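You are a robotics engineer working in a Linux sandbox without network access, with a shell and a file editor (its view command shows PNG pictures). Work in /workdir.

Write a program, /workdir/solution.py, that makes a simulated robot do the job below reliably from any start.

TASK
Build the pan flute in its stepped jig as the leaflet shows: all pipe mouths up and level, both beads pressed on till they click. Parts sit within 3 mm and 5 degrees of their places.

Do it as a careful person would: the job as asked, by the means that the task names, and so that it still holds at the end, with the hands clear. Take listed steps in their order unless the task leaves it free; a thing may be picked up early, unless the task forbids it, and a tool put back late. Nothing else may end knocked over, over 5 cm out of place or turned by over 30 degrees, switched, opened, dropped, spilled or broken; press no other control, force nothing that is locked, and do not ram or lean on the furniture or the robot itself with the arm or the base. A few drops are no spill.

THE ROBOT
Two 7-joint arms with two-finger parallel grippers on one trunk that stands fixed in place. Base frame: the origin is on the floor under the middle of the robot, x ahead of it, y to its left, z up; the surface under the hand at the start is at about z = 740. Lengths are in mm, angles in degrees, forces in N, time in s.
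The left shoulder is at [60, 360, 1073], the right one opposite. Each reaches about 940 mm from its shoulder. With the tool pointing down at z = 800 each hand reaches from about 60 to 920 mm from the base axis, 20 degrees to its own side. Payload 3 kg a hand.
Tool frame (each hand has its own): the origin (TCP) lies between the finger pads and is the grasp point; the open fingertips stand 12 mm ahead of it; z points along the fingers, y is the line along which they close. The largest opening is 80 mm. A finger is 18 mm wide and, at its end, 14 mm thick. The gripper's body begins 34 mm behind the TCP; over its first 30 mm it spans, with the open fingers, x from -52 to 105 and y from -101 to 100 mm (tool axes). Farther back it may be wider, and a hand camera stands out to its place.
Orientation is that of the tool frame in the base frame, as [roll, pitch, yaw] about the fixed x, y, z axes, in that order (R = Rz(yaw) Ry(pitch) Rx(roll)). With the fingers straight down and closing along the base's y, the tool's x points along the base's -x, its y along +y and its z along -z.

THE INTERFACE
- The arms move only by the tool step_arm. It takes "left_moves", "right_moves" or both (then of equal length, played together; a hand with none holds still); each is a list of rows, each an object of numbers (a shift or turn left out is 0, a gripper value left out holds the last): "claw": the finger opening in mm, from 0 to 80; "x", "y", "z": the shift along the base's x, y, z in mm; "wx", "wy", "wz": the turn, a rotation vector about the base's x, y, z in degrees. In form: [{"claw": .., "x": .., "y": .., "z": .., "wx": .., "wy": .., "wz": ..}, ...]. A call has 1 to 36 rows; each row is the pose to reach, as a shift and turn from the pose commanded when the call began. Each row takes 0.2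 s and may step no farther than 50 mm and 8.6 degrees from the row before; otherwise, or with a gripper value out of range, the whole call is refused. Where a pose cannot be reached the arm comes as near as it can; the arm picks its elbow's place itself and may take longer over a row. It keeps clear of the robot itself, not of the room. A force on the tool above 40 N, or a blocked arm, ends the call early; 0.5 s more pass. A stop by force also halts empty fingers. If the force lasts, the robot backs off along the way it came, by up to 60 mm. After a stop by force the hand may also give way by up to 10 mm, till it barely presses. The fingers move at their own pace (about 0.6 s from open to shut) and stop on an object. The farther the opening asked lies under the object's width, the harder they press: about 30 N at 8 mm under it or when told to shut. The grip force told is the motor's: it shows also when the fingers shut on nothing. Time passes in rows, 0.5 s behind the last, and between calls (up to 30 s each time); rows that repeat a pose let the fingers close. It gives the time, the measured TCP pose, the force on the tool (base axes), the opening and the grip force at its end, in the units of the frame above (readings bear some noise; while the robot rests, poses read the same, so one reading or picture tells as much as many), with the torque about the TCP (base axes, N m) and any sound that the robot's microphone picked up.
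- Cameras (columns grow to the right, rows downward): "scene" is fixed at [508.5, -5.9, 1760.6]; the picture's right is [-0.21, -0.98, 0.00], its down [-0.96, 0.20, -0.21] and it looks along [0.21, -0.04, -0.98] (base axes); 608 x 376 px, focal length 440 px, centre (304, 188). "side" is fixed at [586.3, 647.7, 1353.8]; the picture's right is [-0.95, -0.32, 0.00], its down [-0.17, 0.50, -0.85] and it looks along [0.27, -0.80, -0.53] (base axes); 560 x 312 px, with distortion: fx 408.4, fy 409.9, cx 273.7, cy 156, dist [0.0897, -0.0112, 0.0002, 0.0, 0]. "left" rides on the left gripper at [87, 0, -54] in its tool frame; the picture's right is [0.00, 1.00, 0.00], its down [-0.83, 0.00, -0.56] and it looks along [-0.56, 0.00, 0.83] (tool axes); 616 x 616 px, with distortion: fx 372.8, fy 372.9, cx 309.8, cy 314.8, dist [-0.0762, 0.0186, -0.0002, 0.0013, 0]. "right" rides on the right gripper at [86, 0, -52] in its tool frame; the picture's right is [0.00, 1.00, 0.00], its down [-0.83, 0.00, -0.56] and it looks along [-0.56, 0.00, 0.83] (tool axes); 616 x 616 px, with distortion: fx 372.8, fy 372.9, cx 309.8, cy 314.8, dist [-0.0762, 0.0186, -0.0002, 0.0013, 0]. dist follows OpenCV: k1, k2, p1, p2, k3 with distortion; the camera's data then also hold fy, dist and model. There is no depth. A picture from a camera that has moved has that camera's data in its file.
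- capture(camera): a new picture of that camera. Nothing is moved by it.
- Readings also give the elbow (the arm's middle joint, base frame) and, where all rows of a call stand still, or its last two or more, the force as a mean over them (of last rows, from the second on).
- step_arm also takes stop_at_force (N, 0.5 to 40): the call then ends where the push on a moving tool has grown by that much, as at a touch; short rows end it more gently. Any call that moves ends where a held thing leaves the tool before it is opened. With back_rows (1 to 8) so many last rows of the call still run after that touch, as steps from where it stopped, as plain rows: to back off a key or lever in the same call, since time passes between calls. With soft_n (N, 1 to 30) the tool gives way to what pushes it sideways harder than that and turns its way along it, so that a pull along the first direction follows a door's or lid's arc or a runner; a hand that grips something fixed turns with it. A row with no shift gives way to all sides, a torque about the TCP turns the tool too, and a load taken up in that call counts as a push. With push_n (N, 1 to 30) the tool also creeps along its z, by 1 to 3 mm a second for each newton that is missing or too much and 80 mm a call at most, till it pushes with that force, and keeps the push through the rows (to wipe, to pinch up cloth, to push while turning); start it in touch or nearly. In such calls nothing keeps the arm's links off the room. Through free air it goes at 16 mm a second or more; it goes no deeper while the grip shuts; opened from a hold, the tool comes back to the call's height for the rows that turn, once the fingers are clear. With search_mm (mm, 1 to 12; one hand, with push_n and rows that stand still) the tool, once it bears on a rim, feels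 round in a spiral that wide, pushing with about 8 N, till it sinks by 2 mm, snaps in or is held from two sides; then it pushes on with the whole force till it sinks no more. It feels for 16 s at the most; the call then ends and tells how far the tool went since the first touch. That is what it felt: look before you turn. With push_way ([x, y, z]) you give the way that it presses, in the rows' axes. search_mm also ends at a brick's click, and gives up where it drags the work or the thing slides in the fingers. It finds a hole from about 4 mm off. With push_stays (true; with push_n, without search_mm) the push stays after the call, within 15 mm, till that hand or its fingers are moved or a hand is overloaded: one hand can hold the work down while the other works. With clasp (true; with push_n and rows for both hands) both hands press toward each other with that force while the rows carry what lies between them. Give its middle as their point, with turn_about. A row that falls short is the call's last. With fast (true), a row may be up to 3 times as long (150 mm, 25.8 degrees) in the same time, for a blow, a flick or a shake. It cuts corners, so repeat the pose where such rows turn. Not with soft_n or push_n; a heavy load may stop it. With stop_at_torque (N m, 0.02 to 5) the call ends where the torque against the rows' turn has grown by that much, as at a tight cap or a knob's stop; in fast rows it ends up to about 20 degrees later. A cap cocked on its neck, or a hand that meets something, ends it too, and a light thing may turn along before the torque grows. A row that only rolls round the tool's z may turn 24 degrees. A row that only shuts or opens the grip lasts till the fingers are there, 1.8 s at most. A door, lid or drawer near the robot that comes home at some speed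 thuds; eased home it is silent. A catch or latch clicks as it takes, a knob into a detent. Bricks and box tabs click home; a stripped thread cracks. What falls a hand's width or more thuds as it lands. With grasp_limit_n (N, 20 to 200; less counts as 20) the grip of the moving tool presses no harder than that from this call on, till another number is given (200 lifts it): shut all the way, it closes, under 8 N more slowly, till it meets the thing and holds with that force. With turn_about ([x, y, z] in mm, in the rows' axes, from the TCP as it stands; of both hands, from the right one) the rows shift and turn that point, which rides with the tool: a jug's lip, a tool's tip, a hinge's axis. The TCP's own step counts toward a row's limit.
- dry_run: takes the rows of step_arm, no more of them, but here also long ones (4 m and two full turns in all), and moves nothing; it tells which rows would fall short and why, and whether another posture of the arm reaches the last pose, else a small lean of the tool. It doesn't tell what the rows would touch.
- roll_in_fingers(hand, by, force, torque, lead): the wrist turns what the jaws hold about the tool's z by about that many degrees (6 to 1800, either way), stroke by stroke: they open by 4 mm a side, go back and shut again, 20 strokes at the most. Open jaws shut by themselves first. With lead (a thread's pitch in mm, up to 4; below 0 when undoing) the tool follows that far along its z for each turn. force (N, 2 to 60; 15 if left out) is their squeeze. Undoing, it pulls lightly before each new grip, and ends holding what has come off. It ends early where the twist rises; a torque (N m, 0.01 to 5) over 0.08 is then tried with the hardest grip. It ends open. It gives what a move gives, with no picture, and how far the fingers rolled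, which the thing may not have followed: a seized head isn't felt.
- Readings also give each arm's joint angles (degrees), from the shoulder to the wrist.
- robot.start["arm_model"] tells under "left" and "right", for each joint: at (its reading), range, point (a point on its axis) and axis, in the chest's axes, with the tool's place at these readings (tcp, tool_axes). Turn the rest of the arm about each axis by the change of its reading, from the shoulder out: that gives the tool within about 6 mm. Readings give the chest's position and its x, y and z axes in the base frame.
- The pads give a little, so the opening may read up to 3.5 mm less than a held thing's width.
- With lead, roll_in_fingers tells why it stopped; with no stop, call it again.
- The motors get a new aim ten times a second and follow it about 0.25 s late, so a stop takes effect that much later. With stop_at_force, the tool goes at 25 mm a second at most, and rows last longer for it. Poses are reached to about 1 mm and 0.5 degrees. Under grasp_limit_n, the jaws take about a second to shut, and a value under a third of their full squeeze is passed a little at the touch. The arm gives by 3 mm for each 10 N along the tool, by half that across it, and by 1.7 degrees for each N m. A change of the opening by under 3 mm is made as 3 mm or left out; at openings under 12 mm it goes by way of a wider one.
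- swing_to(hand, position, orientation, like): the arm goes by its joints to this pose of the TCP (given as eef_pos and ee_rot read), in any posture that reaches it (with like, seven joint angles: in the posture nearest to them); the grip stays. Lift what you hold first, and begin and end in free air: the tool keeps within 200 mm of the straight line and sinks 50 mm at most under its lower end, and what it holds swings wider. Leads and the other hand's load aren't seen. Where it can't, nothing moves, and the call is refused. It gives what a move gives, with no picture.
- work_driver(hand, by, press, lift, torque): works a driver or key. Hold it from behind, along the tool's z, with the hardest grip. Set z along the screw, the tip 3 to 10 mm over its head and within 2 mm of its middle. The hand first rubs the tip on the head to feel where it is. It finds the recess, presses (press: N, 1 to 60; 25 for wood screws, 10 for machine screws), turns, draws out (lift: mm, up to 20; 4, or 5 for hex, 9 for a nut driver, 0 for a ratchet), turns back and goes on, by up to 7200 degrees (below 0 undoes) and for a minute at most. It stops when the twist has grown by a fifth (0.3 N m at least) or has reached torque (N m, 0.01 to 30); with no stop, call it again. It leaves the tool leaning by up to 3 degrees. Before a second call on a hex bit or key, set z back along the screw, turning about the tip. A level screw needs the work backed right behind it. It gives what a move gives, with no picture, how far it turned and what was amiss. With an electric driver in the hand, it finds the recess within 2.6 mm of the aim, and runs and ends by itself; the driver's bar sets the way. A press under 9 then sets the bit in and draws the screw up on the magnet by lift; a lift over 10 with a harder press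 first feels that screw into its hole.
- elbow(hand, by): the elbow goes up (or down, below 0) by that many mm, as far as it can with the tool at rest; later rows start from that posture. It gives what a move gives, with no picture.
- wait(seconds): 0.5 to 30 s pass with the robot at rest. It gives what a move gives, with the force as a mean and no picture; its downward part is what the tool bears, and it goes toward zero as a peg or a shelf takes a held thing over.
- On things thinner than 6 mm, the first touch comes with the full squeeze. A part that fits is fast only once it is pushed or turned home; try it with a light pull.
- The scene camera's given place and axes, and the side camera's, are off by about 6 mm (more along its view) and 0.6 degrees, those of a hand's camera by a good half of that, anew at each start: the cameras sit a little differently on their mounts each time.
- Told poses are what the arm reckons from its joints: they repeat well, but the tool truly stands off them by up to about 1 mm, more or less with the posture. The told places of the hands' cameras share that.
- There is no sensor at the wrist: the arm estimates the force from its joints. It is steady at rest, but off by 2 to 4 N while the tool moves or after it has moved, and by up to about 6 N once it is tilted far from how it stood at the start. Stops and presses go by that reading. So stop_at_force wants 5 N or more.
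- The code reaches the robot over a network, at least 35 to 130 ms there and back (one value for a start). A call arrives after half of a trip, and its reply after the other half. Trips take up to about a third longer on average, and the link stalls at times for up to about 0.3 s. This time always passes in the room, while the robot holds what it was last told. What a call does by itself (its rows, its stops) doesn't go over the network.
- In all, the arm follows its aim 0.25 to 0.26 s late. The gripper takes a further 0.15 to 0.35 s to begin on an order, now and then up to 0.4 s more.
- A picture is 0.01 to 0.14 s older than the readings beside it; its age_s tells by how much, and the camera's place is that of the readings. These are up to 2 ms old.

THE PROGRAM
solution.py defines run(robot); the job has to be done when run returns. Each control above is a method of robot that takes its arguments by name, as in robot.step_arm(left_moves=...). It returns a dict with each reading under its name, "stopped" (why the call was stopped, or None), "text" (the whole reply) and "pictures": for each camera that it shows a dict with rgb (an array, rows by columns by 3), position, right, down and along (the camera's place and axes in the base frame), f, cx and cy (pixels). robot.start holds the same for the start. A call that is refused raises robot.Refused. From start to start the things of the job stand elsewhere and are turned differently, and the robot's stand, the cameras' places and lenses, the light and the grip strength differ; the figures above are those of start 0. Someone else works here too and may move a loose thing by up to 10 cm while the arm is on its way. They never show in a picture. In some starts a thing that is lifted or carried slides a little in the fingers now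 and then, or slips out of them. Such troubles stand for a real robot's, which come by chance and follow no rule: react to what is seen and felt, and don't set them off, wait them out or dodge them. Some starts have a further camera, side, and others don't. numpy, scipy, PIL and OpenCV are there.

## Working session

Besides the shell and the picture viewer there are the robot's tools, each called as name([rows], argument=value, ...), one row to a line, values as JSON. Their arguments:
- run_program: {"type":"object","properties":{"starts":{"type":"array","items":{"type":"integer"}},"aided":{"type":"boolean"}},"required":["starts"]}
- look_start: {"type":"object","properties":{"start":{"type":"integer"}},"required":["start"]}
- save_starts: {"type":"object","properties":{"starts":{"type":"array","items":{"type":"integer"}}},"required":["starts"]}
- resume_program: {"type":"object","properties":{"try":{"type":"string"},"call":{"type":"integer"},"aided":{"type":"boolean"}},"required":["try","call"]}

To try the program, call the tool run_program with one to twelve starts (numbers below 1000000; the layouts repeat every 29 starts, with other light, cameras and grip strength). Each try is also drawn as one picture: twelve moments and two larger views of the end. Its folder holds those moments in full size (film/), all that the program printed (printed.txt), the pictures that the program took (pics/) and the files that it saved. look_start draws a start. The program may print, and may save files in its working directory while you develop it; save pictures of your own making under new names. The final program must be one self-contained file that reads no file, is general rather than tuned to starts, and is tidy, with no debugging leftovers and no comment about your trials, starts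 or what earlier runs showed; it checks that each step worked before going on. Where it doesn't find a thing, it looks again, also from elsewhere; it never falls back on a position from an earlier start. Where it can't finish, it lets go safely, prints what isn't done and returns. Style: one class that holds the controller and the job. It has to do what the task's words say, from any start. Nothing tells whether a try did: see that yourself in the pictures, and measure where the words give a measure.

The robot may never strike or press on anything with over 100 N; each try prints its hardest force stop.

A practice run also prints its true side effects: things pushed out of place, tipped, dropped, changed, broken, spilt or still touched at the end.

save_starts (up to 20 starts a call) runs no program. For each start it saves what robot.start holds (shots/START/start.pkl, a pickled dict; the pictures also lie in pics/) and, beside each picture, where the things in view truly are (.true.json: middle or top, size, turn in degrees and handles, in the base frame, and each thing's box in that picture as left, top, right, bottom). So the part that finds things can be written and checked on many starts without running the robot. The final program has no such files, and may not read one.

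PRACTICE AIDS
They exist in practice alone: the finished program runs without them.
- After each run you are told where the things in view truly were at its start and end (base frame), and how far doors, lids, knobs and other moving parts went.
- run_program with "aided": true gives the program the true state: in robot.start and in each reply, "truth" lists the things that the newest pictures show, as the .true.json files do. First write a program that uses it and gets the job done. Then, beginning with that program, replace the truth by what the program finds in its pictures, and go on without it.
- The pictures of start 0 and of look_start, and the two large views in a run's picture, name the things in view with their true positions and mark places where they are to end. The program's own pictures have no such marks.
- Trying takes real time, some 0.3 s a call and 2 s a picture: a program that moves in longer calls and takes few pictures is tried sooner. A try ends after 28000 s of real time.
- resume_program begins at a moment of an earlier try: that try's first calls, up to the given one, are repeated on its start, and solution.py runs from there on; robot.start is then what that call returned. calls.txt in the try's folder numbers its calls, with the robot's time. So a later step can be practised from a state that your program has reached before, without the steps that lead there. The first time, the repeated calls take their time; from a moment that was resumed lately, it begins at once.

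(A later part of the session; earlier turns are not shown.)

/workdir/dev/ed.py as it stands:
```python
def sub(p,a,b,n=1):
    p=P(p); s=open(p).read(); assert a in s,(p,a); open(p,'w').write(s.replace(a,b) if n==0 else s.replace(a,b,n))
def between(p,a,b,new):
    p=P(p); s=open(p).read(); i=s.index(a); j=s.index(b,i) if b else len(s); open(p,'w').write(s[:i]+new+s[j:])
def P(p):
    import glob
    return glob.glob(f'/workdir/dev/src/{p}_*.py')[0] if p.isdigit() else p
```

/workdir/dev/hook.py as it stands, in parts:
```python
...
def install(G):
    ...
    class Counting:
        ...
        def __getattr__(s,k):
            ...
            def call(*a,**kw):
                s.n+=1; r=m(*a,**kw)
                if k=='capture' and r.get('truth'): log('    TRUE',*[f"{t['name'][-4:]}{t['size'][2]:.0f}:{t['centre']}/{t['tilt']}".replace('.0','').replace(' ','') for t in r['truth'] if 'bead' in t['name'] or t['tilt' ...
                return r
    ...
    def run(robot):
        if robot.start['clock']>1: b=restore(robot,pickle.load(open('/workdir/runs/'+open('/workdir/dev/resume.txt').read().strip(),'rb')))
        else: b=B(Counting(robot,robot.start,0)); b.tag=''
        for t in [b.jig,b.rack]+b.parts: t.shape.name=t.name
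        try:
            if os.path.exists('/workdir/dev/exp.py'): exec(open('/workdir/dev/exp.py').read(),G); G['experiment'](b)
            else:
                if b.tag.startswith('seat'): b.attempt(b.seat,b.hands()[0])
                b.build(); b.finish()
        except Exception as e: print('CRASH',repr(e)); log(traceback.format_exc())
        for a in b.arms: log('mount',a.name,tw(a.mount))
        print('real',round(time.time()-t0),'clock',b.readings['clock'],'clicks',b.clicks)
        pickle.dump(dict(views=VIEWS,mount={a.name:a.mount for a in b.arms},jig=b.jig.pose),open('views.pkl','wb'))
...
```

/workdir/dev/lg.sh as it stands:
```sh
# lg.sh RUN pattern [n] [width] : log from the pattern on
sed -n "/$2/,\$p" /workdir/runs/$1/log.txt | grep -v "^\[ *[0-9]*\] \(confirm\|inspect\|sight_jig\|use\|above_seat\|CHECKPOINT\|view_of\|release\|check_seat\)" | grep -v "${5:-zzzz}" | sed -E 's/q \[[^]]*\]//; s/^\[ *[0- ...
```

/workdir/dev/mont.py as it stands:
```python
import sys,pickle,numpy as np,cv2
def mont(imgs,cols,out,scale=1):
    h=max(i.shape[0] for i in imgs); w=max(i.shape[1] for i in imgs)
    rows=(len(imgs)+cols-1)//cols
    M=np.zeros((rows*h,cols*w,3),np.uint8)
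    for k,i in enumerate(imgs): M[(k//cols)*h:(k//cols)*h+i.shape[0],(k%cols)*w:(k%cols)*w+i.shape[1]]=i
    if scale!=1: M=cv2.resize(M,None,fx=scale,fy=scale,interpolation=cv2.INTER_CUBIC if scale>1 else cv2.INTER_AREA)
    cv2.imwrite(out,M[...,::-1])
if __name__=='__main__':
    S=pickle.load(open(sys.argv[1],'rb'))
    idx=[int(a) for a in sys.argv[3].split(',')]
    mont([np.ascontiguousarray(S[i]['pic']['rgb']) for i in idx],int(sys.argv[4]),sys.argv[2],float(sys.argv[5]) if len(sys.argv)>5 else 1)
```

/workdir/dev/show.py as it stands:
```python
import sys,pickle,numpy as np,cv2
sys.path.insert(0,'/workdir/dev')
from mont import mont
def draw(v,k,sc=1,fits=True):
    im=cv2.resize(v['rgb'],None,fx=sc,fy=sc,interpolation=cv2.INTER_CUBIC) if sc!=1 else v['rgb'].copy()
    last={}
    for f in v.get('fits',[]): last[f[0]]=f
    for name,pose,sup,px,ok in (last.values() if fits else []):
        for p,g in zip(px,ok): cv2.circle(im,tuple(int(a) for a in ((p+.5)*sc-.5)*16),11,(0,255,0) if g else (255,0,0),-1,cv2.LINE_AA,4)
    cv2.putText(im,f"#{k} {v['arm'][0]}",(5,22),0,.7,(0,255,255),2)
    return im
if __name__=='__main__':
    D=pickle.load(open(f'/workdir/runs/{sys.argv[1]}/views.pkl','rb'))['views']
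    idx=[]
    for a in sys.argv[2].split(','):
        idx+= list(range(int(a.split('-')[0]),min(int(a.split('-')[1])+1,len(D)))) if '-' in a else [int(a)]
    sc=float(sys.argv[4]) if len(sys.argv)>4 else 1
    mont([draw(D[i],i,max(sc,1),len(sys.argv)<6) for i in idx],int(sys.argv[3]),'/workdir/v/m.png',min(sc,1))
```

run_program(starts=[3,12,19,22], aided=true)

```text
start 3: the program ran to its end; ended at 26 s after 13 calls; force stops 0; side effects: none; picture: runs/019_start3/film.png
truly, at the start (base frame, mm): pegged flute bar middle [626.0, 35.0, 767.0], turned -36.0 degrees; upper flute bar middle [745.0, -251.0, 747.0], turned 161.0 degrees; flute pipe middle [785.0, 148.0, 812.0], turned -90.0 degrees; flute pipe middle [635.0, 148.0, 805.0], turned -90.0 degrees; flute pipe middle [760.0, 192.0, 798.0], turned -90.0 degrees; flute pipe middle [660.0, 192.0, 795.0], turned -90.0 degrees; flute pipe middle [735.0, 148.0, 790.0], turned -90.0 degrees; flute pipe middle [685.0, 148.0, 785.0], turned -90.0 degrees; flute pipe middle [710.0, 192.0, 780.0], turned -90.0 degrees; locking bead middle [816.0, 98.0, 749.0], turned -89.0 degrees; locking bead middle [837.0, -61.0, 749.0], turned 9.0 degrees; teal gift box left front ear middle [613.0, 386.0, 741.0], turned to -0.0 degrees (shut 90.0, open 0.0); teal gift box left side middle [613.0, 483.0, 741.0], turned to -0.0 degrees (shut 90.0, open 0.0); teal gift box inner wall middle [715.0, 328.0, 741.0], turned to -0.0 degrees (shut 90.0, open 0.0); teal gift box wall top middle [715.0, 357.0, 741.0], turned to -0.0 degrees (shut 90.0, open 0.0); teal gift box front wall middle [715.0, 386.0, 741.0], turned to -0.0 degrees (shut 90.0, open 0.0)
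truly, at the end (base frame, mm): pegged flute bar middle [626.0, 35.0, 767.0], turned -36.0 degrees; upper flute bar middle [745.0, -251.0, 747.0], turned 161.0 degrees; flute pipe middle [785.0, 148.0, 812.0], turned -90.0 degrees; flute pipe middle [635.0, 148.0, 805.0], turned -90.0 degrees; flute pipe middle [760.0, 192.0, 798.0], turned -90.0 degrees; flute pipe middle [660.0, 192.0, 795.0], turned -90.0 degrees; flute pipe middle [735.0, 148.0, 790.0], turned -90.0 degrees; flute pipe middle [685.0, 148.0, 785.0], turned -90.0 degrees; flute pipe middle [710.0, 192.0, 780.0], turned -90.0 degrees; locking bead middle [816.0, 98.0, 749.0], turned -89.0 degrees; locking bead middle [837.0, -61.0, 749.0], turned 9.0 degrees; teal gift box inner wall middle [715.0, 328.0, 741.0], turned to -0.0 degrees (shut 90.0, open 0.0); teal gift box wall top middle [715.0, 357.0, 741.0], turned to -0.0 degrees (shut 90.0, open 0.0); leaflet middle [1018.0, -86.0, 873.0], turned -101.0 degrees
truly, parts that move: teal gift box left front ear turns from 90 (shut) to 0 (open) degrees: -0 at the start, -0 to -0 on the way, -0 at the end; teal gift box left side turns from 90 (shut) to 0 (open) degrees: -0 at the start, -0 to -0 on the way, -0 at the end; teal gift box inner wall turns from 90 (shut) to 0 (open) degrees: -0 at the start, -0 to -0 on the way, -0 at the end; teal gift box wall top turns from 90 (shut) to 0 (open) degrees: -0 at the start, -0 to -0 on the way, -0 at the end; teal gift box front wall turns from 90 (shut) to 0 (open) degrees: -0 at the start, -0 to -0 on the way, -0 at the end
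TROUBLE t=26 n=13 0 : 'tilt'
CRASH KeyError('tilt')
real 31 clock 26.1 clicks 0

start 12: the program ran to its end; ended at 27 s after 13 calls; force stops 0; side effects: none; picture: runs/019_start12/film.png
truly, at the start (base frame, mm): pegged flute bar middle [701.0, -223.0, 767.0], turned 8.0 degrees; upper flute bar middle [751.0, -301.0, 747.0], turned 0.0 degrees; flute pipe middle [835.0, 148.0, 812.0], turned -90.0 degrees; flute pipe middle [685.0, 148.0, 805.0], turned -90.0 degrees; flute pipe middle [810.0, 192.0, 798.0], turned -90.0 degrees; flute pipe middle [710.0, 192.0, 795.0], turned -90.0 degrees; flute pipe middle [785.0, 148.0, 790.0], turned -90.0 degrees; flute pipe middle [735.0, 148.0, 785.0], turned -90.0 degrees; flute pipe middle [760.0, 192.0, 780.0], turned -90.0 degrees; locking bead middle [890.0, 74.0, 749.0], turned -28.0 degrees; locking bead middle [728.0, 21.0, 749.0], turned 154.0 degrees; teal gift box left front ear middle [663.0, 386.0, 741.0], turned to -0.0 degrees (shut 90.0, open 0.0); teal gift box inner wall middle [765.0, 328.0, 741.0], turned to -0.0 degrees (shut 90.0, open 0.0); teal gift box wall top middle [765.0, 357.0, 741.0], turned to -0.0 degrees (shut 90.0, open 0.0); teal gift box left side middle [663.0, 483.0, 741.0], turned to -0.0 degrees (shut 90.0, open 0.0); teal gift box front wall middle [765.0, 386.0, 741.0], turned to -0.0 degrees (shut 90.0, open 0.0)
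truly, at the end (base frame, mm): pegged flute bar middle [701.0, -223.0, 767.0], turned 8.0 degrees; upper flute bar middle [751.0, -301.0, 747.0], turned 0.0 degrees; flute pipe middle [835.0, 148.0, 812.0], turned -90.0 degrees; flute pipe middle [685.0, 148.0, 805.0], turned -90.0 degrees; flute pipe middle [810.0, 192.0, 798.0], turned -90.0 degrees; flute pipe middle [710.0, 192.0, 795.0], turned -90.0 degrees; flute pipe middle [785.0, 148.0, 790.0], turned -90.0 degrees; flute pipe middle [735.0, 148.0, 785.0], turned -90.0 degrees; flute pipe middle [760.0, 192.0, 780.0], turned -90.0 degrees; locking bead middle [890.0, 74.0, 749.0], turned -28.0 degrees; locking bead middle [728.0, 21.0, 749.0], turned 154.0 degrees; teal gift box inner wall middle [765.0, 328.0, 741.0], turned to -0.0 degrees (shut 90.0, open 0.0)
truly, parts that move: teal gift box left front ear turns from 90 (shut) to 0 (open) degrees: -0 at the start, -0 to -0 on the way, -0 at the end; teal gift box inner wall turns from 90 (shut) to 0 (open) degrees: -0 at the start, -0 to -0 on the way, -0 at the end; teal gift box wall top turns from 90 (shut) to 0 (open) degrees: -0 at the start, -0 to -0 on the way, -0 at the end; teal gift box left side turns from 90 (shut) to 0 (open) degrees: -0 at the start, -0 to -0 on the way, -0 at the end; teal gift box front wall turns from 90 (shut) to 0 (open) degrees: -0 at the start, -0 to -0 on the way, -0 at the end
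TROUBLE t=27 n=13 0 : 'tilt'
CRASH KeyError('tilt')
real 32 clock 27.0 clicks 0

start 19: the program ran to its end; ended at 61 s after 24 calls; force stops 0; side effects: flute lower is still touched; picture: runs/019_start19/film.png
truly, at the start (base frame, mm): pegged flute bar middle [715.0, -279.0, 767.0], turned 4.0 degrees; upper flute bar middle [714.0, -346.0, 747.0], turned -175.0 degrees; flute pipe middle [785.0, 98.0, 812.0], turned -90.0 degrees; flute pipe middle [635.0, 98.0, 805.0], turned -90.0 degrees; flute pipe middle [760.0, 142.0, 798.0], turned -90.0 degrees; flute pipe middle [660.0, 142.0, 795.0], turned -90.0 degrees; flute pipe middle [735.0, 98.0, 790.0], turned -90.0 degrees; flute pipe middle [685.0, 98.0, 785.0], turned -90.0 degrees; flute pipe middle [710.0, 142.0, 780.0], turned -90.0 degrees; locking bead middle [831.0, -67.0, 749.0], turned -100.0 degrees; locking bead middle [570.0, -95.0, 749.0], turned 168.0 degrees; teal gift box left front ear middle [613.0, 336.0, 741.0], turned to -0.0 degrees (shut 90.0, open 0.0); teal gift box inner wall middle [715.0, 278.0, 741.0], turned to -0.0 degrees (shut 90.0, open 0.0); teal gift box wall top middle [715.0, 307.0, 741.0], turned to -0.0 degrees (shut 90.0, open 0.0); teal gift box front wall middle [715.0, 336.0, 741.0], turned to -0.0 degrees (shut 90.0, open 0.0); teal gift box left side middle [613.0, 433.0, 741.0], turned to -0.0 degrees (shut 90.0, open 0.0)
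truly, at the end (base frame, mm): pegged flute bar middle [733.0, -85.0, 881.0], turned -90.0 degrees; upper flute bar middle [714.0, -346.0, 747.0], turned -175.0 degrees; flute pipe middle [785.0, 98.0, 812.0], turned -90.0 degrees; flute pipe middle [635.0, 98.0, 805.0], turned -90.0 degrees; flute pipe middle [760.0, 142.0, 798.0], turned -90.0 degrees; flute pipe middle [660.0, 142.0, 795.0], turned -90.0 degrees; flute pipe middle [735.0, 98.0, 790.0], turned -90.0 degrees; flute pipe middle [685.0, 98.0, 785.0], turned -90.0 degrees; flute pipe middle [710.0, 142.0, 780.0], turned -90.0 degrees; locking bead middle [831.0, -67.0, 749.0], turned -100.0 degrees; locking bead middle [570.0, -95.0, 749.0], turned 168.0 degrees; leaflet middle [1072.0, -19.0, 873.0], turned -83.0 degrees; teal gift box inner wall middle [715.0, 278.0, 741.0], turned to -0.0 degrees (shut 90.0, open 0.0); teal gift box wall top middle [715.0, 307.0, 741.0], turned to -0.0 degrees (shut 90.0, open 0.0); teal gift box front wall middle [715.0, 336.0, 741.0], turned to -0.0 degrees (shut 90.0, open 0.0); teal gift box right front ear middle [817.0, 336.0, 741.0], turned to -0.0 degrees (shut 90.0, open 0.0)
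truly, parts that move: teal gift box left front ear turns from 90 (shut) to 0 (open) degrees: -0 at the start, -0 to -0 on the way, -0 at the end; teal gift box inner wall turns from 90 (shut) to 0 (open) degrees: -0 at the start, -0 to -0 on the way, -0 at the end; teal gift box wall top turns from 90 (shut) to 0 (open) degrees: -0 at the start, -0 to -0 on the way, -0 at the end; teal gift box front wall turns from 90 (shut) to 0 (open) degrees: -0 at the start, -0 to -0 on the way, -0 at the end; teal gift box left side turns from 90 (shut) to 0 (open) degrees: -0 at the start, -0 to -0 on the way, -0 at the end; teal gift box right front ear turns from 90 (shut) to 0 (open) degrees: -0 at the start, -0 to -0 on the way, -0 at the end
TROUBLE t=61 n=24 pegged bar : 'tilt'
CRASH KeyError('tilt')
real 88 clock 60.8 clicks 0

start 22: the program ran to its end; ended at 39 s after 15 calls; force stops 0; side effects: none; picture: runs/019_start22/film.png
truly, at the start (base frame, mm): pegged flute bar middle [575.0, 115.0, 767.0], turned 166.0 degrees; upper flute bar middle [331.0, -53.0, 747.0], turned -74.0 degrees; flute pipe middle [748.0, -35.0, 812.0], turned -180.0 degrees; flute pipe middle [748.0, 115.0, 805.0], turned 180.0 degrees; flute pipe middle [792.0, -10.0, 798.0], turned 180.0 degrees; flute pipe middle [792.0, 90.0, 795.0], turned 180.0 degrees; flute pipe middle [748.0, 15.0, 790.0], turned 180.0 degrees; flute pipe middle [748.0, 65.0, 785.0], turned 180.0 degrees; flute pipe middle [792.0, 40.0, 780.0], turned 180.0 degrees; locking bead middle [865.0, -14.0, 749.0], turned 14.0 degrees; locking bead middle [614.0, -121.0, 749.0], turned 94.0 degrees; leaflet middle [626.0, -255.0, 873.0], turned -177.0 degrees
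truly, at the end (base frame, mm): pegged flute bar middle [575.0, 115.0, 767.0], turned 166.0 degrees; upper flute bar middle [331.0, -53.0, 747.0], turned -74.0 degrees; flute pipe middle [748.0, -35.0, 812.0], turned -180.0 degrees; flute pipe middle [748.0, 115.0, 805.0], turned 180.0 degrees; flute pipe middle [792.0, -10.0, 798.0], turned 180.0 degrees; flute pipe middle [792.0, 90.0, 795.0], turned 180.0 degrees; flute pipe middle [748.0, 15.0, 790.0], turned 180.0 degrees; flute pipe middle [748.0, 65.0, 785.0], turned 180.0 degrees; flute pipe middle [792.0, 40.0, 780.0], turned 180.0 degrees; locking bead middle [865.0, -14.0, 749.0], turned 14.0 degrees; locking bead middle [614.0, -121.0, 749.0], turned 94.0 degrees; leaflet middle [626.0, -255.0, 873.0], turned -177.0 degrees; teal gift box inner wall middle [929.0, 35.0, 741.0], turned to -0.0 degrees (shut 90.0, open 0.0); teal gift box wall top middle [957.0, 35.0, 741.0], turned to -0.0 degrees (shut 90.0, open 0.0); teal gift box left front ear middle [986.0, 137.0, 741.0], turned to -0.0 degrees (shut 90.0, open 0.0); teal gift box front wall middle [986.0, 35.0, 741.0], turned to -0.0 degrees (shut 90.0, open 0.0)
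truly, parts that move: teal gift box inner wall turns from 90 (shut) to 0 (open) degrees: -0 at the start, -0 to -0 on the way, -0 at the end; teal gift box wall top turns from 90 (shut) to 0 (open) degrees: -0 at the start, -0 to -0 on the way, -0 at the end; teal gift box left front ear turns from 90 (shut) to 0 (open) degrees: -0 at the start, -0 to -0 on the way, -0 at the end; teal gift box front wall turns from 90 (shut) to 0 (open) degrees: -0 at the start, -0 to -0 on the way, -0 at the end
TROUBLE t=38 n=15 pegged bar : 'tilt'
CRASH KeyError('tilt')
real 51 clock 38.4 clicks 0
```

```bash
cd /workdir; python - <<'E'
import sys; sys.path.insert(0,'/workdir/dev')
from ed import *
sub('/workdir/dev/hook.py',"if 'bead' in t['name'] or t['tilt']])","if 'bead' in t['name'] or ('flute' in t['name'] and t.get('tilt'))])")
sub('/workdir/dev/hook.py',"{t['tilt']}","{t.get('tilt')}")
E
grep -n TRUE runs/019_start19/log.txt | head -3
```

```text
9:[    7]     TRUE bead17:[831,-67,749]/0 bead17:[570,-95,749]/0
14:[   12]     TRUE bead17:[831,-67,749]/0 bead17:[570,-95,749]/0
22:[   17]     TRUE bead17:[831,-67,749]/0 bead17:[570,-95,749]/0
```

run_program(starts=[3,12,19,22], aided=true)

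```text
start 3: the program ran to its end; ended at 529 s after 193 calls; force stops 0; side effects: none; picture: runs/020_start3/film.png
truly, at the start (base frame, mm): pegged flute bar middle [626.0, 35.0, 767.0], turned -36.0 degrees; upper flute bar middle [745.0, -251.0, 747.0], turned 161.0 degrees; flute pipe middle [785.0, 148.0, 812.0], turned -90.0 degrees; flute pipe middle [635.0, 148.0, 805.0], turned -90.0 degrees; flute pipe middle [760.0, 192.0, 798.0], turned -90.0 degrees; flute pipe middle [660.0, 192.0, 795.0], turned -90.0 degrees; flute pipe middle [735.0, 148.0, 790.0], turned -90.0 degrees; flute pipe middle [685.0, 148.0, 785.0], turned -90.0 degrees; flute pipe middle [710.0, 192.0, 780.0], turned -90.0 degrees; locking bead middle [816.0, 98.0, 749.0], turned -89.0 degrees; locking bead middle [837.0, -61.0, 749.0], turned 9.0 degrees; teal gift box left front ear middle [613.0, 386.0, 741.0], turned to -0.0 degrees (shut 90.0, open 0.0); teal gift box left side middle [613.0, 483.0, 741.0], turned to -0.0 degrees (shut 90.0, open 0.0); teal gift box inner wall middle [715.0, 328.0, 741.0], turned to -0.0 degrees (shut 90.0, open 0.0); teal gift box wall top middle [715.0, 357.0, 741.0], turned to -0.0 degrees (shut 90.0, open 0.0); teal gift box front wall middle [715.0, 386.0, 741.0], turned to -0.0 degrees (shut 90.0, open 0.0)
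truly, at the end (base frame, mm): pegged flute bar middle [765.0, -35.0, 859.0], turned 90.0 degrees; upper flute bar middle [745.0, -251.0, 747.0], turned 161.0 degrees; flute pipe middle [691.0, 83.0, 748.0], turned 122.0 degrees; flute pipe middle [635.0, 148.0, 805.0], turned -90.0 degrees; flute pipe middle [760.0, 192.0, 798.0], turned -90.0 degrees; flute pipe middle [660.0, 192.0, 795.0], turned -90.0 degrees; flute pipe middle [735.0, 147.0, 790.0], turned -85.0 degrees; flute pipe middle [685.0, 148.0, 785.0], turned -90.0 degrees; flute pipe middle [710.0, 192.0, 780.0], turned -90.0 degrees; locking bead middle [816.0, 98.0, 749.0], turned -89.0 degrees; locking bead middle [872.0, -16.0, 749.0], turned -8.0 degrees
truly, parts that move: teal gift box left front ear turns from 90 (shut) to 0 (open) degrees: -0 at the start, -0 to -0 on the way, -0 at the end; teal gift box left side turns from 90 (shut) to 0 (open) degrees: -0 at the start, -0 to -0 on the way, -0 at the end; teal gift box inner wall turns from 90 (shut) to 0 (open) degrees: -0 at the start, -0 to -0 on the way, -0 at the end; teal gift box wall top turns from 90 (shut) to 0 (open) degrees: -0 at the start, -0 to -0 on the way, -0 at the end; teal gift box front wall turns from 90 (shut) to 0 (open) degrees: -0 at the start, -0 to -0 on the way, -0 at the end; teal gift box right front ear turns from 90 (shut) to 0 (open) degrees: -0 at the start, -0 to -0 on the way, -0 at the end
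seek t=116..168 first bead
TROUBLE t=210 n=102 red pipe : the red pipe slipped out of the fingers
TROUBLE t=260 n=120 red pipe : the red pipe is nowhere to be seen
TROUBLE t=323 n=138 red pipe : the red pipe is nowhere to be seen
TROUBLE t=386 n=156 red pipe : the red pipe is nowhere to be seen
TROUBLE t=449 n=174 red pipe : the red pipe is nowhere to be seen
TROUBLE t=513 n=192 red pipe : the red pipe is nowhere to be seen
Not in place: red pipe, orange pipe, yellow pipe, green pipe, teal pipe, blue pipe, purple pipe, upper bar, first bead, second bead (the red pipe is nowhere to be seen).
real 829 clock 528.9 clicks 0

start 12: the program ran to its end; ended at 505 s after 239 calls; force stops 0; side effects: none; picture: runs/020_start12/film.png
truly, at the start (base frame, mm): pegged flute bar middle [701.0, -223.0, 767.0], turned 8.0 degrees; upper flute bar middle [751.0, -301.0, 747.0], turned 0.0 degrees; flute pipe middle [835.0, 148.0, 812.0], turned -90.0 degrees; flute pipe middle [685.0, 148.0, 805.0], turned -90.0 degrees; flute pipe middle [810.0, 192.0, 798.0], turned -90.0 degrees; flute pipe middle [710.0, 192.0, 795.0], turned -90.0 degrees; flute pipe middle [785.0, 148.0, 790.0], turned -90.0 degrees; flute pipe middle [735.0, 148.0, 785.0], turned -90.0 degrees; flute pipe middle [760.0, 192.0, 780.0], turned -90.0 degrees; locking bead middle [890.0, 74.0, 749.0], turned -28.0 degrees; locking bead middle [728.0, 21.0, 749.0], turned 154.0 degrees; teal gift box left front ear middle [663.0, 386.0, 741.0], turned to -0.0 degrees (shut 90.0, open 0.0); teal gift box inner wall middle [765.0, 328.0, 741.0], turned to -0.0 degrees (shut 90.0, open 0.0); teal gift box wall top middle [765.0, 357.0, 741.0], turned to -0.0 degrees (shut 90.0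, open 0.0); teal gift box left side middle [663.0, 483.0, 741.0], turned to -0.0 degrees (shut 90.0, open 0.0); teal gift box front wall middle [765.0, 386.0, 741.0], turned to -0.0 degrees (shut 90.0, open 0.0)
truly, at the end (base frame, mm): pegged flute bar middle [816.0, -35.0, 859.0], turned 90.0 degrees; upper flute bar middle [816.0, -35.0, 869.0], turned 90.0 degrees; flute pipe middle [815.0, 28.0, 827.0], turned -102.0 degrees; flute pipe middle [815.0, 7.0, 835.0], turned -90.0 degrees; flute pipe middle [815.0, -14.0, 842.0], turned -129.0 degrees; flute pipe middle [815.0, -35.0, 845.0], turned -49.0 degrees; flute pipe middle [815.0, -56.0, 850.0], turned -40.0 degrees; flute pipe middle [815.0, -77.0, 855.0], turned -19.0 degrees; flute pipe middle [815.0, -98.0, 860.0], turned -31.0 degrees; locking bead middle [890.0, 74.0, 749.0], turned -28.0 degrees; locking bead middle [816.0, -125.0, 885.0], turned -167.0 degrees
truly, parts that move: teal gift box left front ear turns from 90 (shut) to 0 (open) degrees: -0 at the start, -0 to -0 on the way, -0 at the end; teal gift box inner wall turns from 90 (shut) to 0 (open) degrees: -0 at the start, -0 to -0 on the way, -0 at the end; teal gift box wall top turns from 90 (shut) to 0 (open) degrees: -0 at the start, -0 to -0 on the way, -0 at the end; teal gift box left side turns from 90 (shut) to 0 (open) degrees: -0 at the start, -0 to -0 on the way, -0 at the end; teal gift box front wall turns from 90 (shut) to 0 (open) degrees: -0 at the start, -0 to -0 on the way, -0 at the end; teal gift box right front ear turns from 90 (shut) to 0 (open) degrees: -0 at the start, -0 to -0 on the way, -0 at the end
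TROUBLE t=414 n=212 second bead : no hand can take the second bead from where it lies
seek t=417..425 second bead
TROUBLE t=425 n=217 second bead : no hand can take the second bead from where it lies
seek t=432..442 second bead
TROUBLE t=442 n=222 second bead : no hand can take the second bead from where it lies
seek t=450..460 second bead
TROUBLE t=460 n=227 second bead : no hand can take the second bead from where it lies
seek t=467..477 second bead
TROUBLE t=477 n=232 second bead : no hand can take the second bead from where it lies
seek t=483..493 second bead
TROUBLE t=493 n=237 second bead : no hand can take the second bead from where it lies
Not in place: second bead (no hand can take the second bead from where it lies).
real 823 clock 505.2 clicks 1

start 19: the program ran to its end; ended at 514 s after 317 calls; force stops 0; side effects: none; picture: runs/020_start19/film.png
truly, at the start (base frame, mm): pegged flute bar middle [715.0, -279.0, 767.0], turned 4.0 degrees; upper flute bar middle [714.0, -346.0, 747.0], turned -175.0 degrees; flute pipe middle [785.0, 98.0, 812.0], turned -90.0 degrees; flute pipe middle [635.0, 98.0, 805.0], turned -90.0 degrees; flute pipe middle [760.0, 142.0, 798.0], turned -90.0 degrees; flute pipe middle [660.0, 142.0, 795.0], turned -90.0 degrees; flute pipe middle [735.0, 98.0, 790.0], turned -90.0 degrees; flute pipe middle [685.0, 98.0, 785.0], turned -90.0 degrees; flute pipe middle [710.0, 142.0, 780.0], turned -90.0 degrees; locking bead middle [831.0, -67.0, 749.0], turned -100.0 degrees; locking bead middle [570.0, -95.0, 749.0], turned 168.0 degrees; teal gift box left front ear middle [613.0, 336.0, 741.0], turned to -0.0 degrees (shut 90.0, open 0.0); teal gift box inner wall middle [715.0, 278.0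, 741.0], turned to -0.0 degrees (shut 90.0, open 0.0); teal gift box wall top middle [715.0, 307.0, 741.0], turned to -0.0 degrees (shut 90.0, open 0.0); teal gift box front wall middle [715.0, 336.0, 741.0], turned to -0.0 degrees (shut 90.0, open 0.0); teal gift box left side middle [613.0, 433.0, 741.0], turned to -0.0 degrees (shut 90.0, open 0.0)
truly, at the end (base frame, mm): pegged flute bar middle [766.0, -85.0, 859.0], turned -90.0 degrees; upper flute bar middle [765.0, -85.0, 869.0], turned -90.0 degrees; flute pipe middle [765.0, -22.0, 828.0], turned -64.0 degrees; flute pipe middle [765.0, -42.0, 835.0], turned -100.0 degrees; flute pipe middle [765.0, -64.0, 842.0], turned -20.0 degrees; flute pipe middle [765.0, -85.0, 845.0], turned -100.0 degrees; flute pipe middle [765.0, -106.0, 850.0], turned 0.0 degrees; flute pipe middle [765.0, -127.0, 855.0], turned -89.0 degrees; flute pipe middle [765.0, -148.0, 859.0], turned -51.0 degrees; locking bead middle [766.0, -175.0, 885.0], turned -157.0 degrees; locking bead middle [766.0, 5.0, 885.0], turned 172.0 degrees
truly, parts that move: teal gift box left front ear turns from 90 (shut) to 0 (open) degrees: -0 at the start, -0 to -0 on the way, -0 at the end; teal gift box inner wall turns from 90 (shut) to 0 (open) degrees: -0 at the start, -0 to -0 on the way, -0 at the end; teal gift box wall top turns from 90 (shut) to 0 (open) degrees: -0 at the start, -0 to -0 on the way, -0 at the end; teal gift box front wall turns from 90 (shut) to 0 (open) degrees: -0 at the start, -0 to -0 on the way, -0 at the end; teal gift box left side turns from 90 (shut) to 0 (open) degrees: -0 at the start, -0 to -0 on the way, -0 at the end; teal gift box right front ear turns from 90 (shut) to 0 (open) degrees: -0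 at the start, -0 to -0 on the way, -0 at the end
rake t=79..219 right first bead
press t=471..481 first bead
The pan flute is built.
real 847 clock 514.3 clicks 2

start 22: the program ran to its end; ended at 669 s after 372 calls; force stops 0; side effects: none; picture: runs/020_start22/film.png
truly, at the start (base frame, mm): pegged flute bar middle [575.0, 115.0, 767.0], turned 166.0 degrees; upper flute bar middle [331.0, -53.0, 747.0], turned -74.0 degrees; flute pipe middle [748.0, -35.0, 812.0], turned -180.0 degrees; flute pipe middle [748.0, 115.0, 805.0], turned 180.0 degrees; flute pipe middle [792.0, -10.0, 798.0], turned 180.0 degrees; flute pipe middle [792.0, 90.0, 795.0], turned 180.0 degrees; flute pipe middle [748.0, 15.0, 790.0], turned 180.0 degrees; flute pipe middle [748.0, 65.0, 785.0], turned 180.0 degrees; flute pipe middle [792.0, 40.0, 780.0], turned 180.0 degrees; locking bead middle [865.0, -14.0, 749.0], turned 14.0 degrees; locking bead middle [614.0, -121.0, 749.0], turned 94.0 degrees; leaflet middle [626.0, -255.0, 873.0], turned -177.0 degrees
truly, at the end (base frame, mm): pegged flute bar middle [566.0, -15.0, 859.0], turned 0.0 degrees; upper flute bar middle [565.0, -15.0, 869.0], turned 0.0 degrees; flute pipe middle [629.0, -15.0, 828.0], turned -149.0 degrees; flute pipe middle [607.0, -15.0, 835.0], turned -120.0 degrees; flute pipe middle [586.0, -15.0, 841.0], turned -130.0 degrees; flute pipe middle [565.0, -15.0, 845.0], turned -120.0 degrees; flute pipe middle [544.0, -15.0, 850.0], turned -151.0 degrees; flute pipe middle [523.0, -15.0, 855.0], turned -112.0 degrees; flute pipe middle [502.0, -15.0, 859.0], turned -141.0 degrees; locking bead middle [656.0, -14.0, 885.0], turned -149.0 degrees; locking bead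 middle [476.0, -15.0, 885.0], turned -120.0 degrees
truly, parts that move: teal gift box inner wall turns from 90 (shut) to 0 (open) degrees: -0 at the start, -0 to -0 on the way, -0 at the end; teal gift box wall top turns from 90 (shut) to 0 (open) degrees: -0 at the start, -0 to -0 on the way, -0 at the end; teal gift box left front ear turns from 90 (shut) to 0 (open) degrees: -0 at the start, -0 to -0 on the way, -0 at the end; teal gift box front wall turns from 90 (shut) to 0 (open) degrees: -0 at the start, -0 to -0 on the way, -0 at the end; teal gift box right front ear turns from 90 (shut) to 0 (open) degrees: -0 at the start, -0 to -0 on the way, -0 at the end
rake t=70..132 left second bead
TROUBLE t=265 n=172 blue pipe : the blue pipe is not in the fingers as it was
empty_hand t=267..290 left
TROUBLE t=396 n=249 first bead : the hand met something on its way down
seek t=397..420 first bead
TROUBLE t=427 n=262 first bead : the hand met something on its way down
seek t=429..453 first bead
TROUBLE t=460 n=275 first bead : the hand met something on its way down
seek t=462..487 first bead
TROUBLE t=500 n=288 first bead : the hand met something on its way down
seek t=502..523 first bead
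TROUBLE t=532 n=301 first bead : the hand met something on its way down
seek t=534..556 first bead
press t=594..605 first bead
TROUBLE t=614 n=343 second bead : the hand met something on its way down
seek t=616..635 second bead
The pan flute is built.
real 973 clock 669.3 clicks 2
```

```bash
cd /workdir; sh dev/lg.sh 020_start3 "rake left" 95 150 "look\|travel\|^park\|^push\|^nudge\|lean\|^spot" | cut -c1-150
```

```text
rake left first bead
plan_raking left first bead
plan_raking -> [[852.3 -34.9 748. ],[873.5 -13.7 748. ],[888.5 12.2 748. ],[888.5 42.2 748. ],[888.5 72.2 748. ],[880.8 101.2 748. ],[859.6 122.4 748.
nudge left first bead [852.3 -34.9 748. ]
push 
park right
 play l n=20 t=109.7 at [798. -66.7 894.2] err [ 0.4 -0.4 0.1 0.1 0.1 -0.2] F [3.6, -1.4, -1.9] gap 15.8 23.8 
 play l n=1 t=110.5 at [797.6 -66.7 884.9] err [ 0. -0.4 0.7 0.1 0.2 -0.2] F [2.2, -1.3, -1.0] gap 15.8 23.6 
 play l n=6 {'saf': 8} t=112.2 at [797.9 -66.1 859.2] err [ 0.3 0.2 0.1 0.1 0.2 -0.2] F [-0.1, -1.7, -3.1] gap 15.8 23.8 
 play l n=5 {'saf': 10} t=113.7 at [808.9 -47.2 859.4] err [ 0.3 0.1 0.3 0.1 0.2 -0.2] F [3.0, -2.1, -4.0] gap 15.8 24.1 
 play l n=1 t=114.5 at [807.1 -50.7 859.3] err [ 0.5 0. 0.2 0.1 0.2 -0.2] F [0.6, -0.1, -2.1] gap 15.8 23.6 
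 play l n=3 t=115.6 at [807. -50.9 894.5] err [ 0.4 -0.2 0.2 0.1 0.2 -0.2] F [2.9, 1.2, -3.5] gap 15.8 24.2 
 TRUE pipe135:[819,-58,845]/16 bead17:[816,98,749]/0 bead17:[845,-49,749]/0
 fit red pipe [20] sup 0.82 n 136 at [837.1 -68.5 779.8] 30.6 d [-0.54 -0.01 0.37 0.1 -0.75 0. ] 0.0s
 fit red pipe [20] sup 0.81 n 140 at [837.6 -68.8 779.8] 30.6 d [-1.06 -0.01 0.61 0.1 -0.79 0. ] 0.0s
spot first bead [#20] [844.8 -47.9 748. ] 16 2.0
spot -> False 0.0s
seek first bead
 play l n=16 t=119.7 at [ 700.4 -36.7 1036.9] err [-0.5 0. 0.5 0.1 0.1 0.2] F [0.5, 0.2, -0.3] gap 15.8 24.0 
 TRUE bead17:[816,98,749]/0 bead17:[845,-49,749]/0
 play l n=9 t=122.2 at [ 695.9 -118.5 1024. ] err [ 0.2 0.5 0. -0.1 -0.1 -0.2] F [1.0, -2.3, -2.4] gap 15.8 24.0 
 TRUE pipe135:[703,-123,974]/10 bead17:[816,98,749]/0 bead17:[845,-49,749]/0
spot first bead [#21,#22] [844.8 -47.9 740. ] 240 3.0 True
 fit first bead [21, 22] sup 0.56 n 55 at [813.2 96.3 769.2] -0.0 d [ 0. -0. -0. 0. 0. 0.] 0.0s
spot -> True 3.8s
 play l n=41 t=135.8 at [739.3 99.7 877.2] err [-0.5 -0.3 0.4 0.1 -0.1 0.1] F [2.8, -0.5, -0.4] gap 15.8 23.9 
 TRUE bead17:[816,98,749]/0 bead17:[845,-49,749]/0
 play l n=38 t=145.1 at [865. 184.2 854.3] err [ 0.2 0.3 0.7 0.1 -0.3 -0.2] F [1.2, -1.0, -1.5] gap 15.6 24.5 
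 TRUE pipe135:[872,159,810]/30 bead17:[816,98,749]/0 bead17:[845,-49,749]/0
spot first bead [#23,#24,#22] [813.5 96.4 761.4] 24 2.0 True
spot -> False 1.2s
 play l n=42 t=156.2 at [ 835.7 95. 1036.6] err [ 0. -0.4 -0.1 0.1 -0.1 0.2] F [0.4, -1.4, -3.7] gap 15.6 23.7 
 TRUE pipe135:[853,91,989]/20 bead17:[816,98,749]/0 bead17:[845,-49,749]/0
 play l n=7 t=158.3 at [ 765. 71.3 1036.8] err [-0.2 -0.4 0.1 -0. -0.2 0.1] F [3.3, -2.7, -1.4] gap 15.6 23.6 
 TRUE pipe135:[782,76,989]/20 bead17:[816,98,749]/0 bead17:[845,-49,749]/0
spot first bead [#21,#22,#25,#26] [844.8 -47.9 740. ] 240 3.0 True
 fit first bead [21, 22, 25, 26] sup 0.69 n 253 at [844.3 -48.4 739.2] 0.0 d [-0. 0. -0. 0. -0. 0.] 0.0s
spot -> True 3.6s
 play l n=9 t=164.6 at [809.1 23.7 858. ] err [ 0.2 0.1 -0. -0.1 0.1 -0. ] F [1.8, 1.7, -2.5] gap 15.6 24.0 
 TRUE pipe135:[818,24,808]/10 bead17:[816,98,749]/0 bead17:[845,-49,749]/0
 play l n=12 t=167.8 at [808.9 23.3 858. ] err [ 0. -0.3 -0. -0.1 0.1 -0. ] F [1.9, -1.0, -0.7] gap 15.6 23.5 
 TRUE pipe135:[818,23,808]/10 bead17:[816,98,749]/0 bead17:[845,-49,749]/0
spot first bead [#27,#28,#26] [844.3 -48.6 747.1] 24 2.0 True
 fit first bead [27, 28, 26] sup 0.83 n 235 at [844.1 -48.5 739. ] 0.0 d [-0. 0. -0. -0. -0. 0.] 0.0s
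spot -> True 1.3s
nudge -> True 135.9s
nudge left first bead [852.3 -34.9 748. ]
push 
park right
 play l n=22 t=174.7 at [802.2 -53.6 893.7] err [-0.4 -0.8 -0.1 -0.2 0.1 -0.1] F [0.5, -0.1, -1.0] gap 15.6 24.0 
 play l n=1 t=175.4 at [802.5 -52.3 884.6] err [-0.1 0.5 0.8 -0.2 0.1 -0.1] F [1.2, -2.5, -2.2] gap 15.6 24.1 
 play l n=6 {'saf': 8} t=177.2 at [802.4 -52.6 859.1] err [-0.2 0.2 0.3 -0.2 0.1 -0.2] F [2.1, -1.3, -1.5] gap 15.6 23.6 
 play l n=5 {'saf': 10} t=178.7 at [814.1 -33.9 859.2] err [ 0.2 -0. 0.4 -0.2 0.1 -0.1] F [2.2, -1.3, -1.7] gap 15.6 23.6 
 play l n=1 t=179.5 at [811.9 -37.4 858.9] err [ 0.1 -0.1 0.1 -0.2 0.1 -0.2] F [1.1, -1.8, -1.8] gap 15.6 24.2 
 play l n=3 t=180.6 at [811.9 -37.1 894. ] err [ 0.1 0.2 0.1 -0.2 0.2 -0.2] F [1.2, -1.2, -2.7] gap 15.6 24.1 
 TRUE pipe135:[824,-44,845]/16 bead17:[816,98,749]/0 bead17:[852,-37,749]/0
 fit red pipe [29] sup 0.84 n 140 at [840.2 -54.2 779. ] 30.6 d [-0.11 -0. 0.19 0.07 -0.03 0. ] 0.0s
 fit red pipe [29] sup 0.84 n 140 at [840.3 -54.2 779. ] 30.6 d [-0.23 0. 0.26 0.07 0.01 0. ] 0.0s
spot first bead [#29] [851.9 -35.7 746.8] 16 2.0
 fit first bead [29] sup 0.68 n 59 at [852.7 -37.6 740. ] -0.0 d [-0. 0. -0. 0. -0. -0.] 0.0s
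spot -> True 0.0s
nudge -> True 25.9s
nudge left first bead [873.5 -13.7 748. ]
push 
park right
 play l n=4 t=182.3 at [809.4 -40.1 894.3] err [ 0.2 0.2 0.2 -0.2 0.1 -0.2] F [0.7, -1.7, -3.7] gap 15.6 23.9 
 play l n=1 t=183.1 at [809.1 -39.7 883.8] err [-0.1 0.6 -0.3 -0.1 -0. 0.3] F [1.3, -1.1, -0.9] gap 15.6 24.5 
 play l n=6 {'saf': 8} t=184.8 at [809. -39.8 859.1] err [-0.2 0.5 -0. -0. -0.2 0.3] F [0.8, -1.9, -3.2] gap 15.6 24.4 
 play l n=5 {'saf': 10} t=186.4 at [823.6 -23.3 858.8] err [-0.1 0.4 -0.3 -0. -0.2 0.3] F [0.4, -1.2, -1.7] gap 15.6 23.8 
 play l n=1 t=187.1 at [821.1 -26.5 858.9] err [ 0. 0.2 -0.2 -0. -0.2 0.3] F [1.3, -0.6, -2.3] gap 15.6 24.4 
 play l n=3 t=188.2 at [821.4 -26.6 894.1] err [ 0.3 0.1 0.2 -0. -0.2 0.3] F [1.4, -2.0, -1.5] gap 15.6 24.5 
 TRUE pipe135:[834,-34,845]/16 bead17:[816,98,749]/0 bead17:[861,-25,749]/0
 fit red pipe [30] sup 0.79 n 140 at [850.8 -43.1 779.3] 31.1 d [-0.13 -0.01 0.21 0.06 -0.02 0. ] 0.0s
 fit red pipe [30] sup 0.80 n 140 at [850.8 -43.1 779.2] 31.1 d [-0.28 -0. 0.29 0.06 0.03 0. ] 0.0s
spot first bead [#30] [862.6 -26.3 747.8] 16 2.0
 fit first bead [30] sup 0.69 n 79 at [860.8 -25. 740. ] -0.0 d [-0. 0. -0. -0. -0. -0.] 0.0s
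spot -> True 0.1s
nudge -> True 16.4s
nudge left first bead [873.5 -13.7 748. ]
push 
park right
 play l n=12 t=191.8 at [802.3 -18.1 889.7] err [ 0.2 -0.1 0.3 0.1 0. 0. ] F [0.6, -0.7, -2.7] gap 15.6 24.3 
 play l n=1 t=192.5 at [802.5 -18. 880. ] err [0.4 0. 0.6 0.1 0. 0. ] F [0.1, -2.0, -1.7] gap 15.6 24.3 
 play l n=6 {'saf': 8} t=194.3 at [802.5 -18.2 854.8] err [ 0.4 -0.2 0.4 0.2 0.1 0. ] F [1.7, -0.3, -0.4] gap 15.6 24.0 
 play l n=5 {'saf': 10} t=195.8 at [818.1 -3.1 854.5] err [-0.5 0.4 0.1 0.2 0.1 0. ] F [1.6, -2.2, -3.4] gap 15.6 24.0 
 play l n=1 t=196.6 at [815.9 -5.6 854.5] err [0.3 0.5 0.1 0.3 0.1 0.1] F [1.5, -1.8, -2.1] gap 15.6 24.1 
 play l n=3 t=197.7 at [815.8 -5.4 889. ] err [ 0.2 0.7 -0.5 0.3 0.1 0.1] F [2.0, -0.5, -4.3] gap 15.6 24.0 
 TRUE pipe135:[834,-16,842]/24 bead17:[816,98,749]/0 bead17:[872,-16,749]/0
 fit red pipe [31] sup 0.85 n 140 at [858.1 -29.3 779.6] 32.0 d [-0.14 0.01 0.22 0.07 0.01 0. ] 0.0s
 fit red pipe [31] sup 0.86 n 140 at [858.1 -29.3 779.6] 32.0 d [-0.3 0.01 0.3 0.07 0.06 0. ] 0.0s
spot first bead [#31] [872. -15.1 747.8] 16 2.0
spot -> False 0.0s
seek first bead
 play l n=17 t=202.0 at [ 728. -3.4 1037.1] err [-0.1 0.5 0.7 0.2 -0.1 0.2] F [2.2, 0.4, -0.5] gap 15.6 23.6 
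 TRUE bead17:[816,98,749]/0 bead17:[872,-16,749]/0
```

```bash
cd /workdir; sh dev/lg.sh 020_start3 "t=202.0" 40 170 "look\|^park\|^push\|^nudge\|lean" | cut -c1-190; python dev/show.py 020_start3 20,31-35 3 0.8
```

```text
 play l n=17 t=202.0 at [ 728. -3.4 1037.1] err [-0.1 0.5 0.7 0.2 -0.1 0.2] F [2.2, 0.4, -0.5] gap 15.6 23.6 
 TRUE bead17:[816,98,749]/0 bead17:[872,-16,749]/0
travel left [ 722.9 -86.2 1024. ] None
 play l n=9 t=204.5 at [ 723.5 -86.2 1023.7] err [ 0.6 -0. -0.3 0.3 0.1 -0.2] F [2.3, -1.2, -0.1] gap 15.6 23.9 
 TRUE pipe135:[731,-90,973]/10 bead17:[816,98,749]/0 bead17:[872,-16,749]/0
spot first bead [#32,#33] [872. -15.1 740. ] 240 3.0 True
 fit first bead [32, 33] sup 0.61 n 55 at [814.2 96.9 769.2] 0.0 d [ 0. -0. -0. 0. 0. 0.] 0.0s
spot -> True 2.0s
travel left [735.4 81.4 872.3] None
travel RAISED the red pipe slipped out of the fingers
seek RAISED the red pipe slipped out of the fingers
nudge RAISED the red pipe slipped out of the fingers
rake RAISED the red pipe slipped out of the fingers
fetch RAISED the red pipe slipped out of the fingers
TROUBLE the red pipe slipped out of the fingers
seek red pipe
travel left [ 672.1 28.7 1019.8] 80
 play l n=8 claw=80 t=212.6 at [ 672.3 28.5 1019.6] err [ 0.2 -0.2 -0.2 0. -0.1 -0. ] F [0.8, -1.7, 3.0] gap 79.8 0.0 
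 TRUE pipe135:[691,83,748]/90 bead17:[816,98,749]/0 bead17:[872,-16,749]/0
travel left [ 658.2 4. 1019.8] 80
 play l n=15 claw=80 t=216.3 at [ 658.6 4.5 1019.7] err [ 0.4 0.5 -0.1 -0. 0.1 0.2] F [2.5, -0.4, -0.5] gap 79.8 0.0 
 TRUE pipe135:[691,83,748]/90 bead17:[816,98,749]/0 bead17:[872,-16,749]/0
spot red pipe [#34,#35] [677.5 9.4 740. ] 240 3.0 True
spot -> False 3.1s
travel left [ 695. -0.5 1019.8] 80
 play l n=32 claw=80 t=226.6 at [ 695.2 -0.2 1019.5] err [ 0.2 0.3 -0.3 0.1 0.3 0.1] F [0.9, -1.0, -1.2] gap 79.8 0.0 
 TRUE pipe135:[691,83,748]/90 bead17:[816,98,749]/0 bead17:[872,-16,749]/0
travel left [ 696.8 14.7 1019.8] 80
 play l n=9 claw=80 t=229.2 at [ 697.2 15.1 1019.4] err [ 0.4 0.4 -0.4 -0. -0. -0. ] F [1.0, -3.0, -1.7] gap 79.8 0.0 
 TRUE pipe135:[691,83,748]/90 bead17:[816,98,749]/0 bead17:[872,-16,749]/0
spot red pipe [#34,#35,#36,#37] [677.5 9.4 740. ] 240 3.0 True
spot -> False 6.1s
travel left [ 673.3 123.3 1113.6] 80
 play l n=17 claw=80 t=239.3 at [ 673.2 123.7 1113.8] err [-0.1 0.4 0.2 -0. -0. 0.1] F [1.6, -0.8, 0.7] gap 79.8 0.0 
 TRUE pipe135:[691,83,748]/90 bead17:[816,98,749]/0 bead17:[872,-16,749]/0
travel left [ 606.3 -126.6 1113.6] 80
 play l n=15 claw=80 t=243.1 at [ 606.2 -126.5 1113.5] err [-0.1 0.1 -0.1 -0.2 0.3 0.1] F [2.3, -2.5, 0.0] gap 79.8 0.0 
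 TRUE pipe135:[691,83,748]/90 bead17:[816,98,749]/0 bead17:[872,-16,749]/0
spot red pipe [#36,#37,#38,#39] [764.8 -35.1 739.9] 380 3.0 True
spot -> False 10.8s
```

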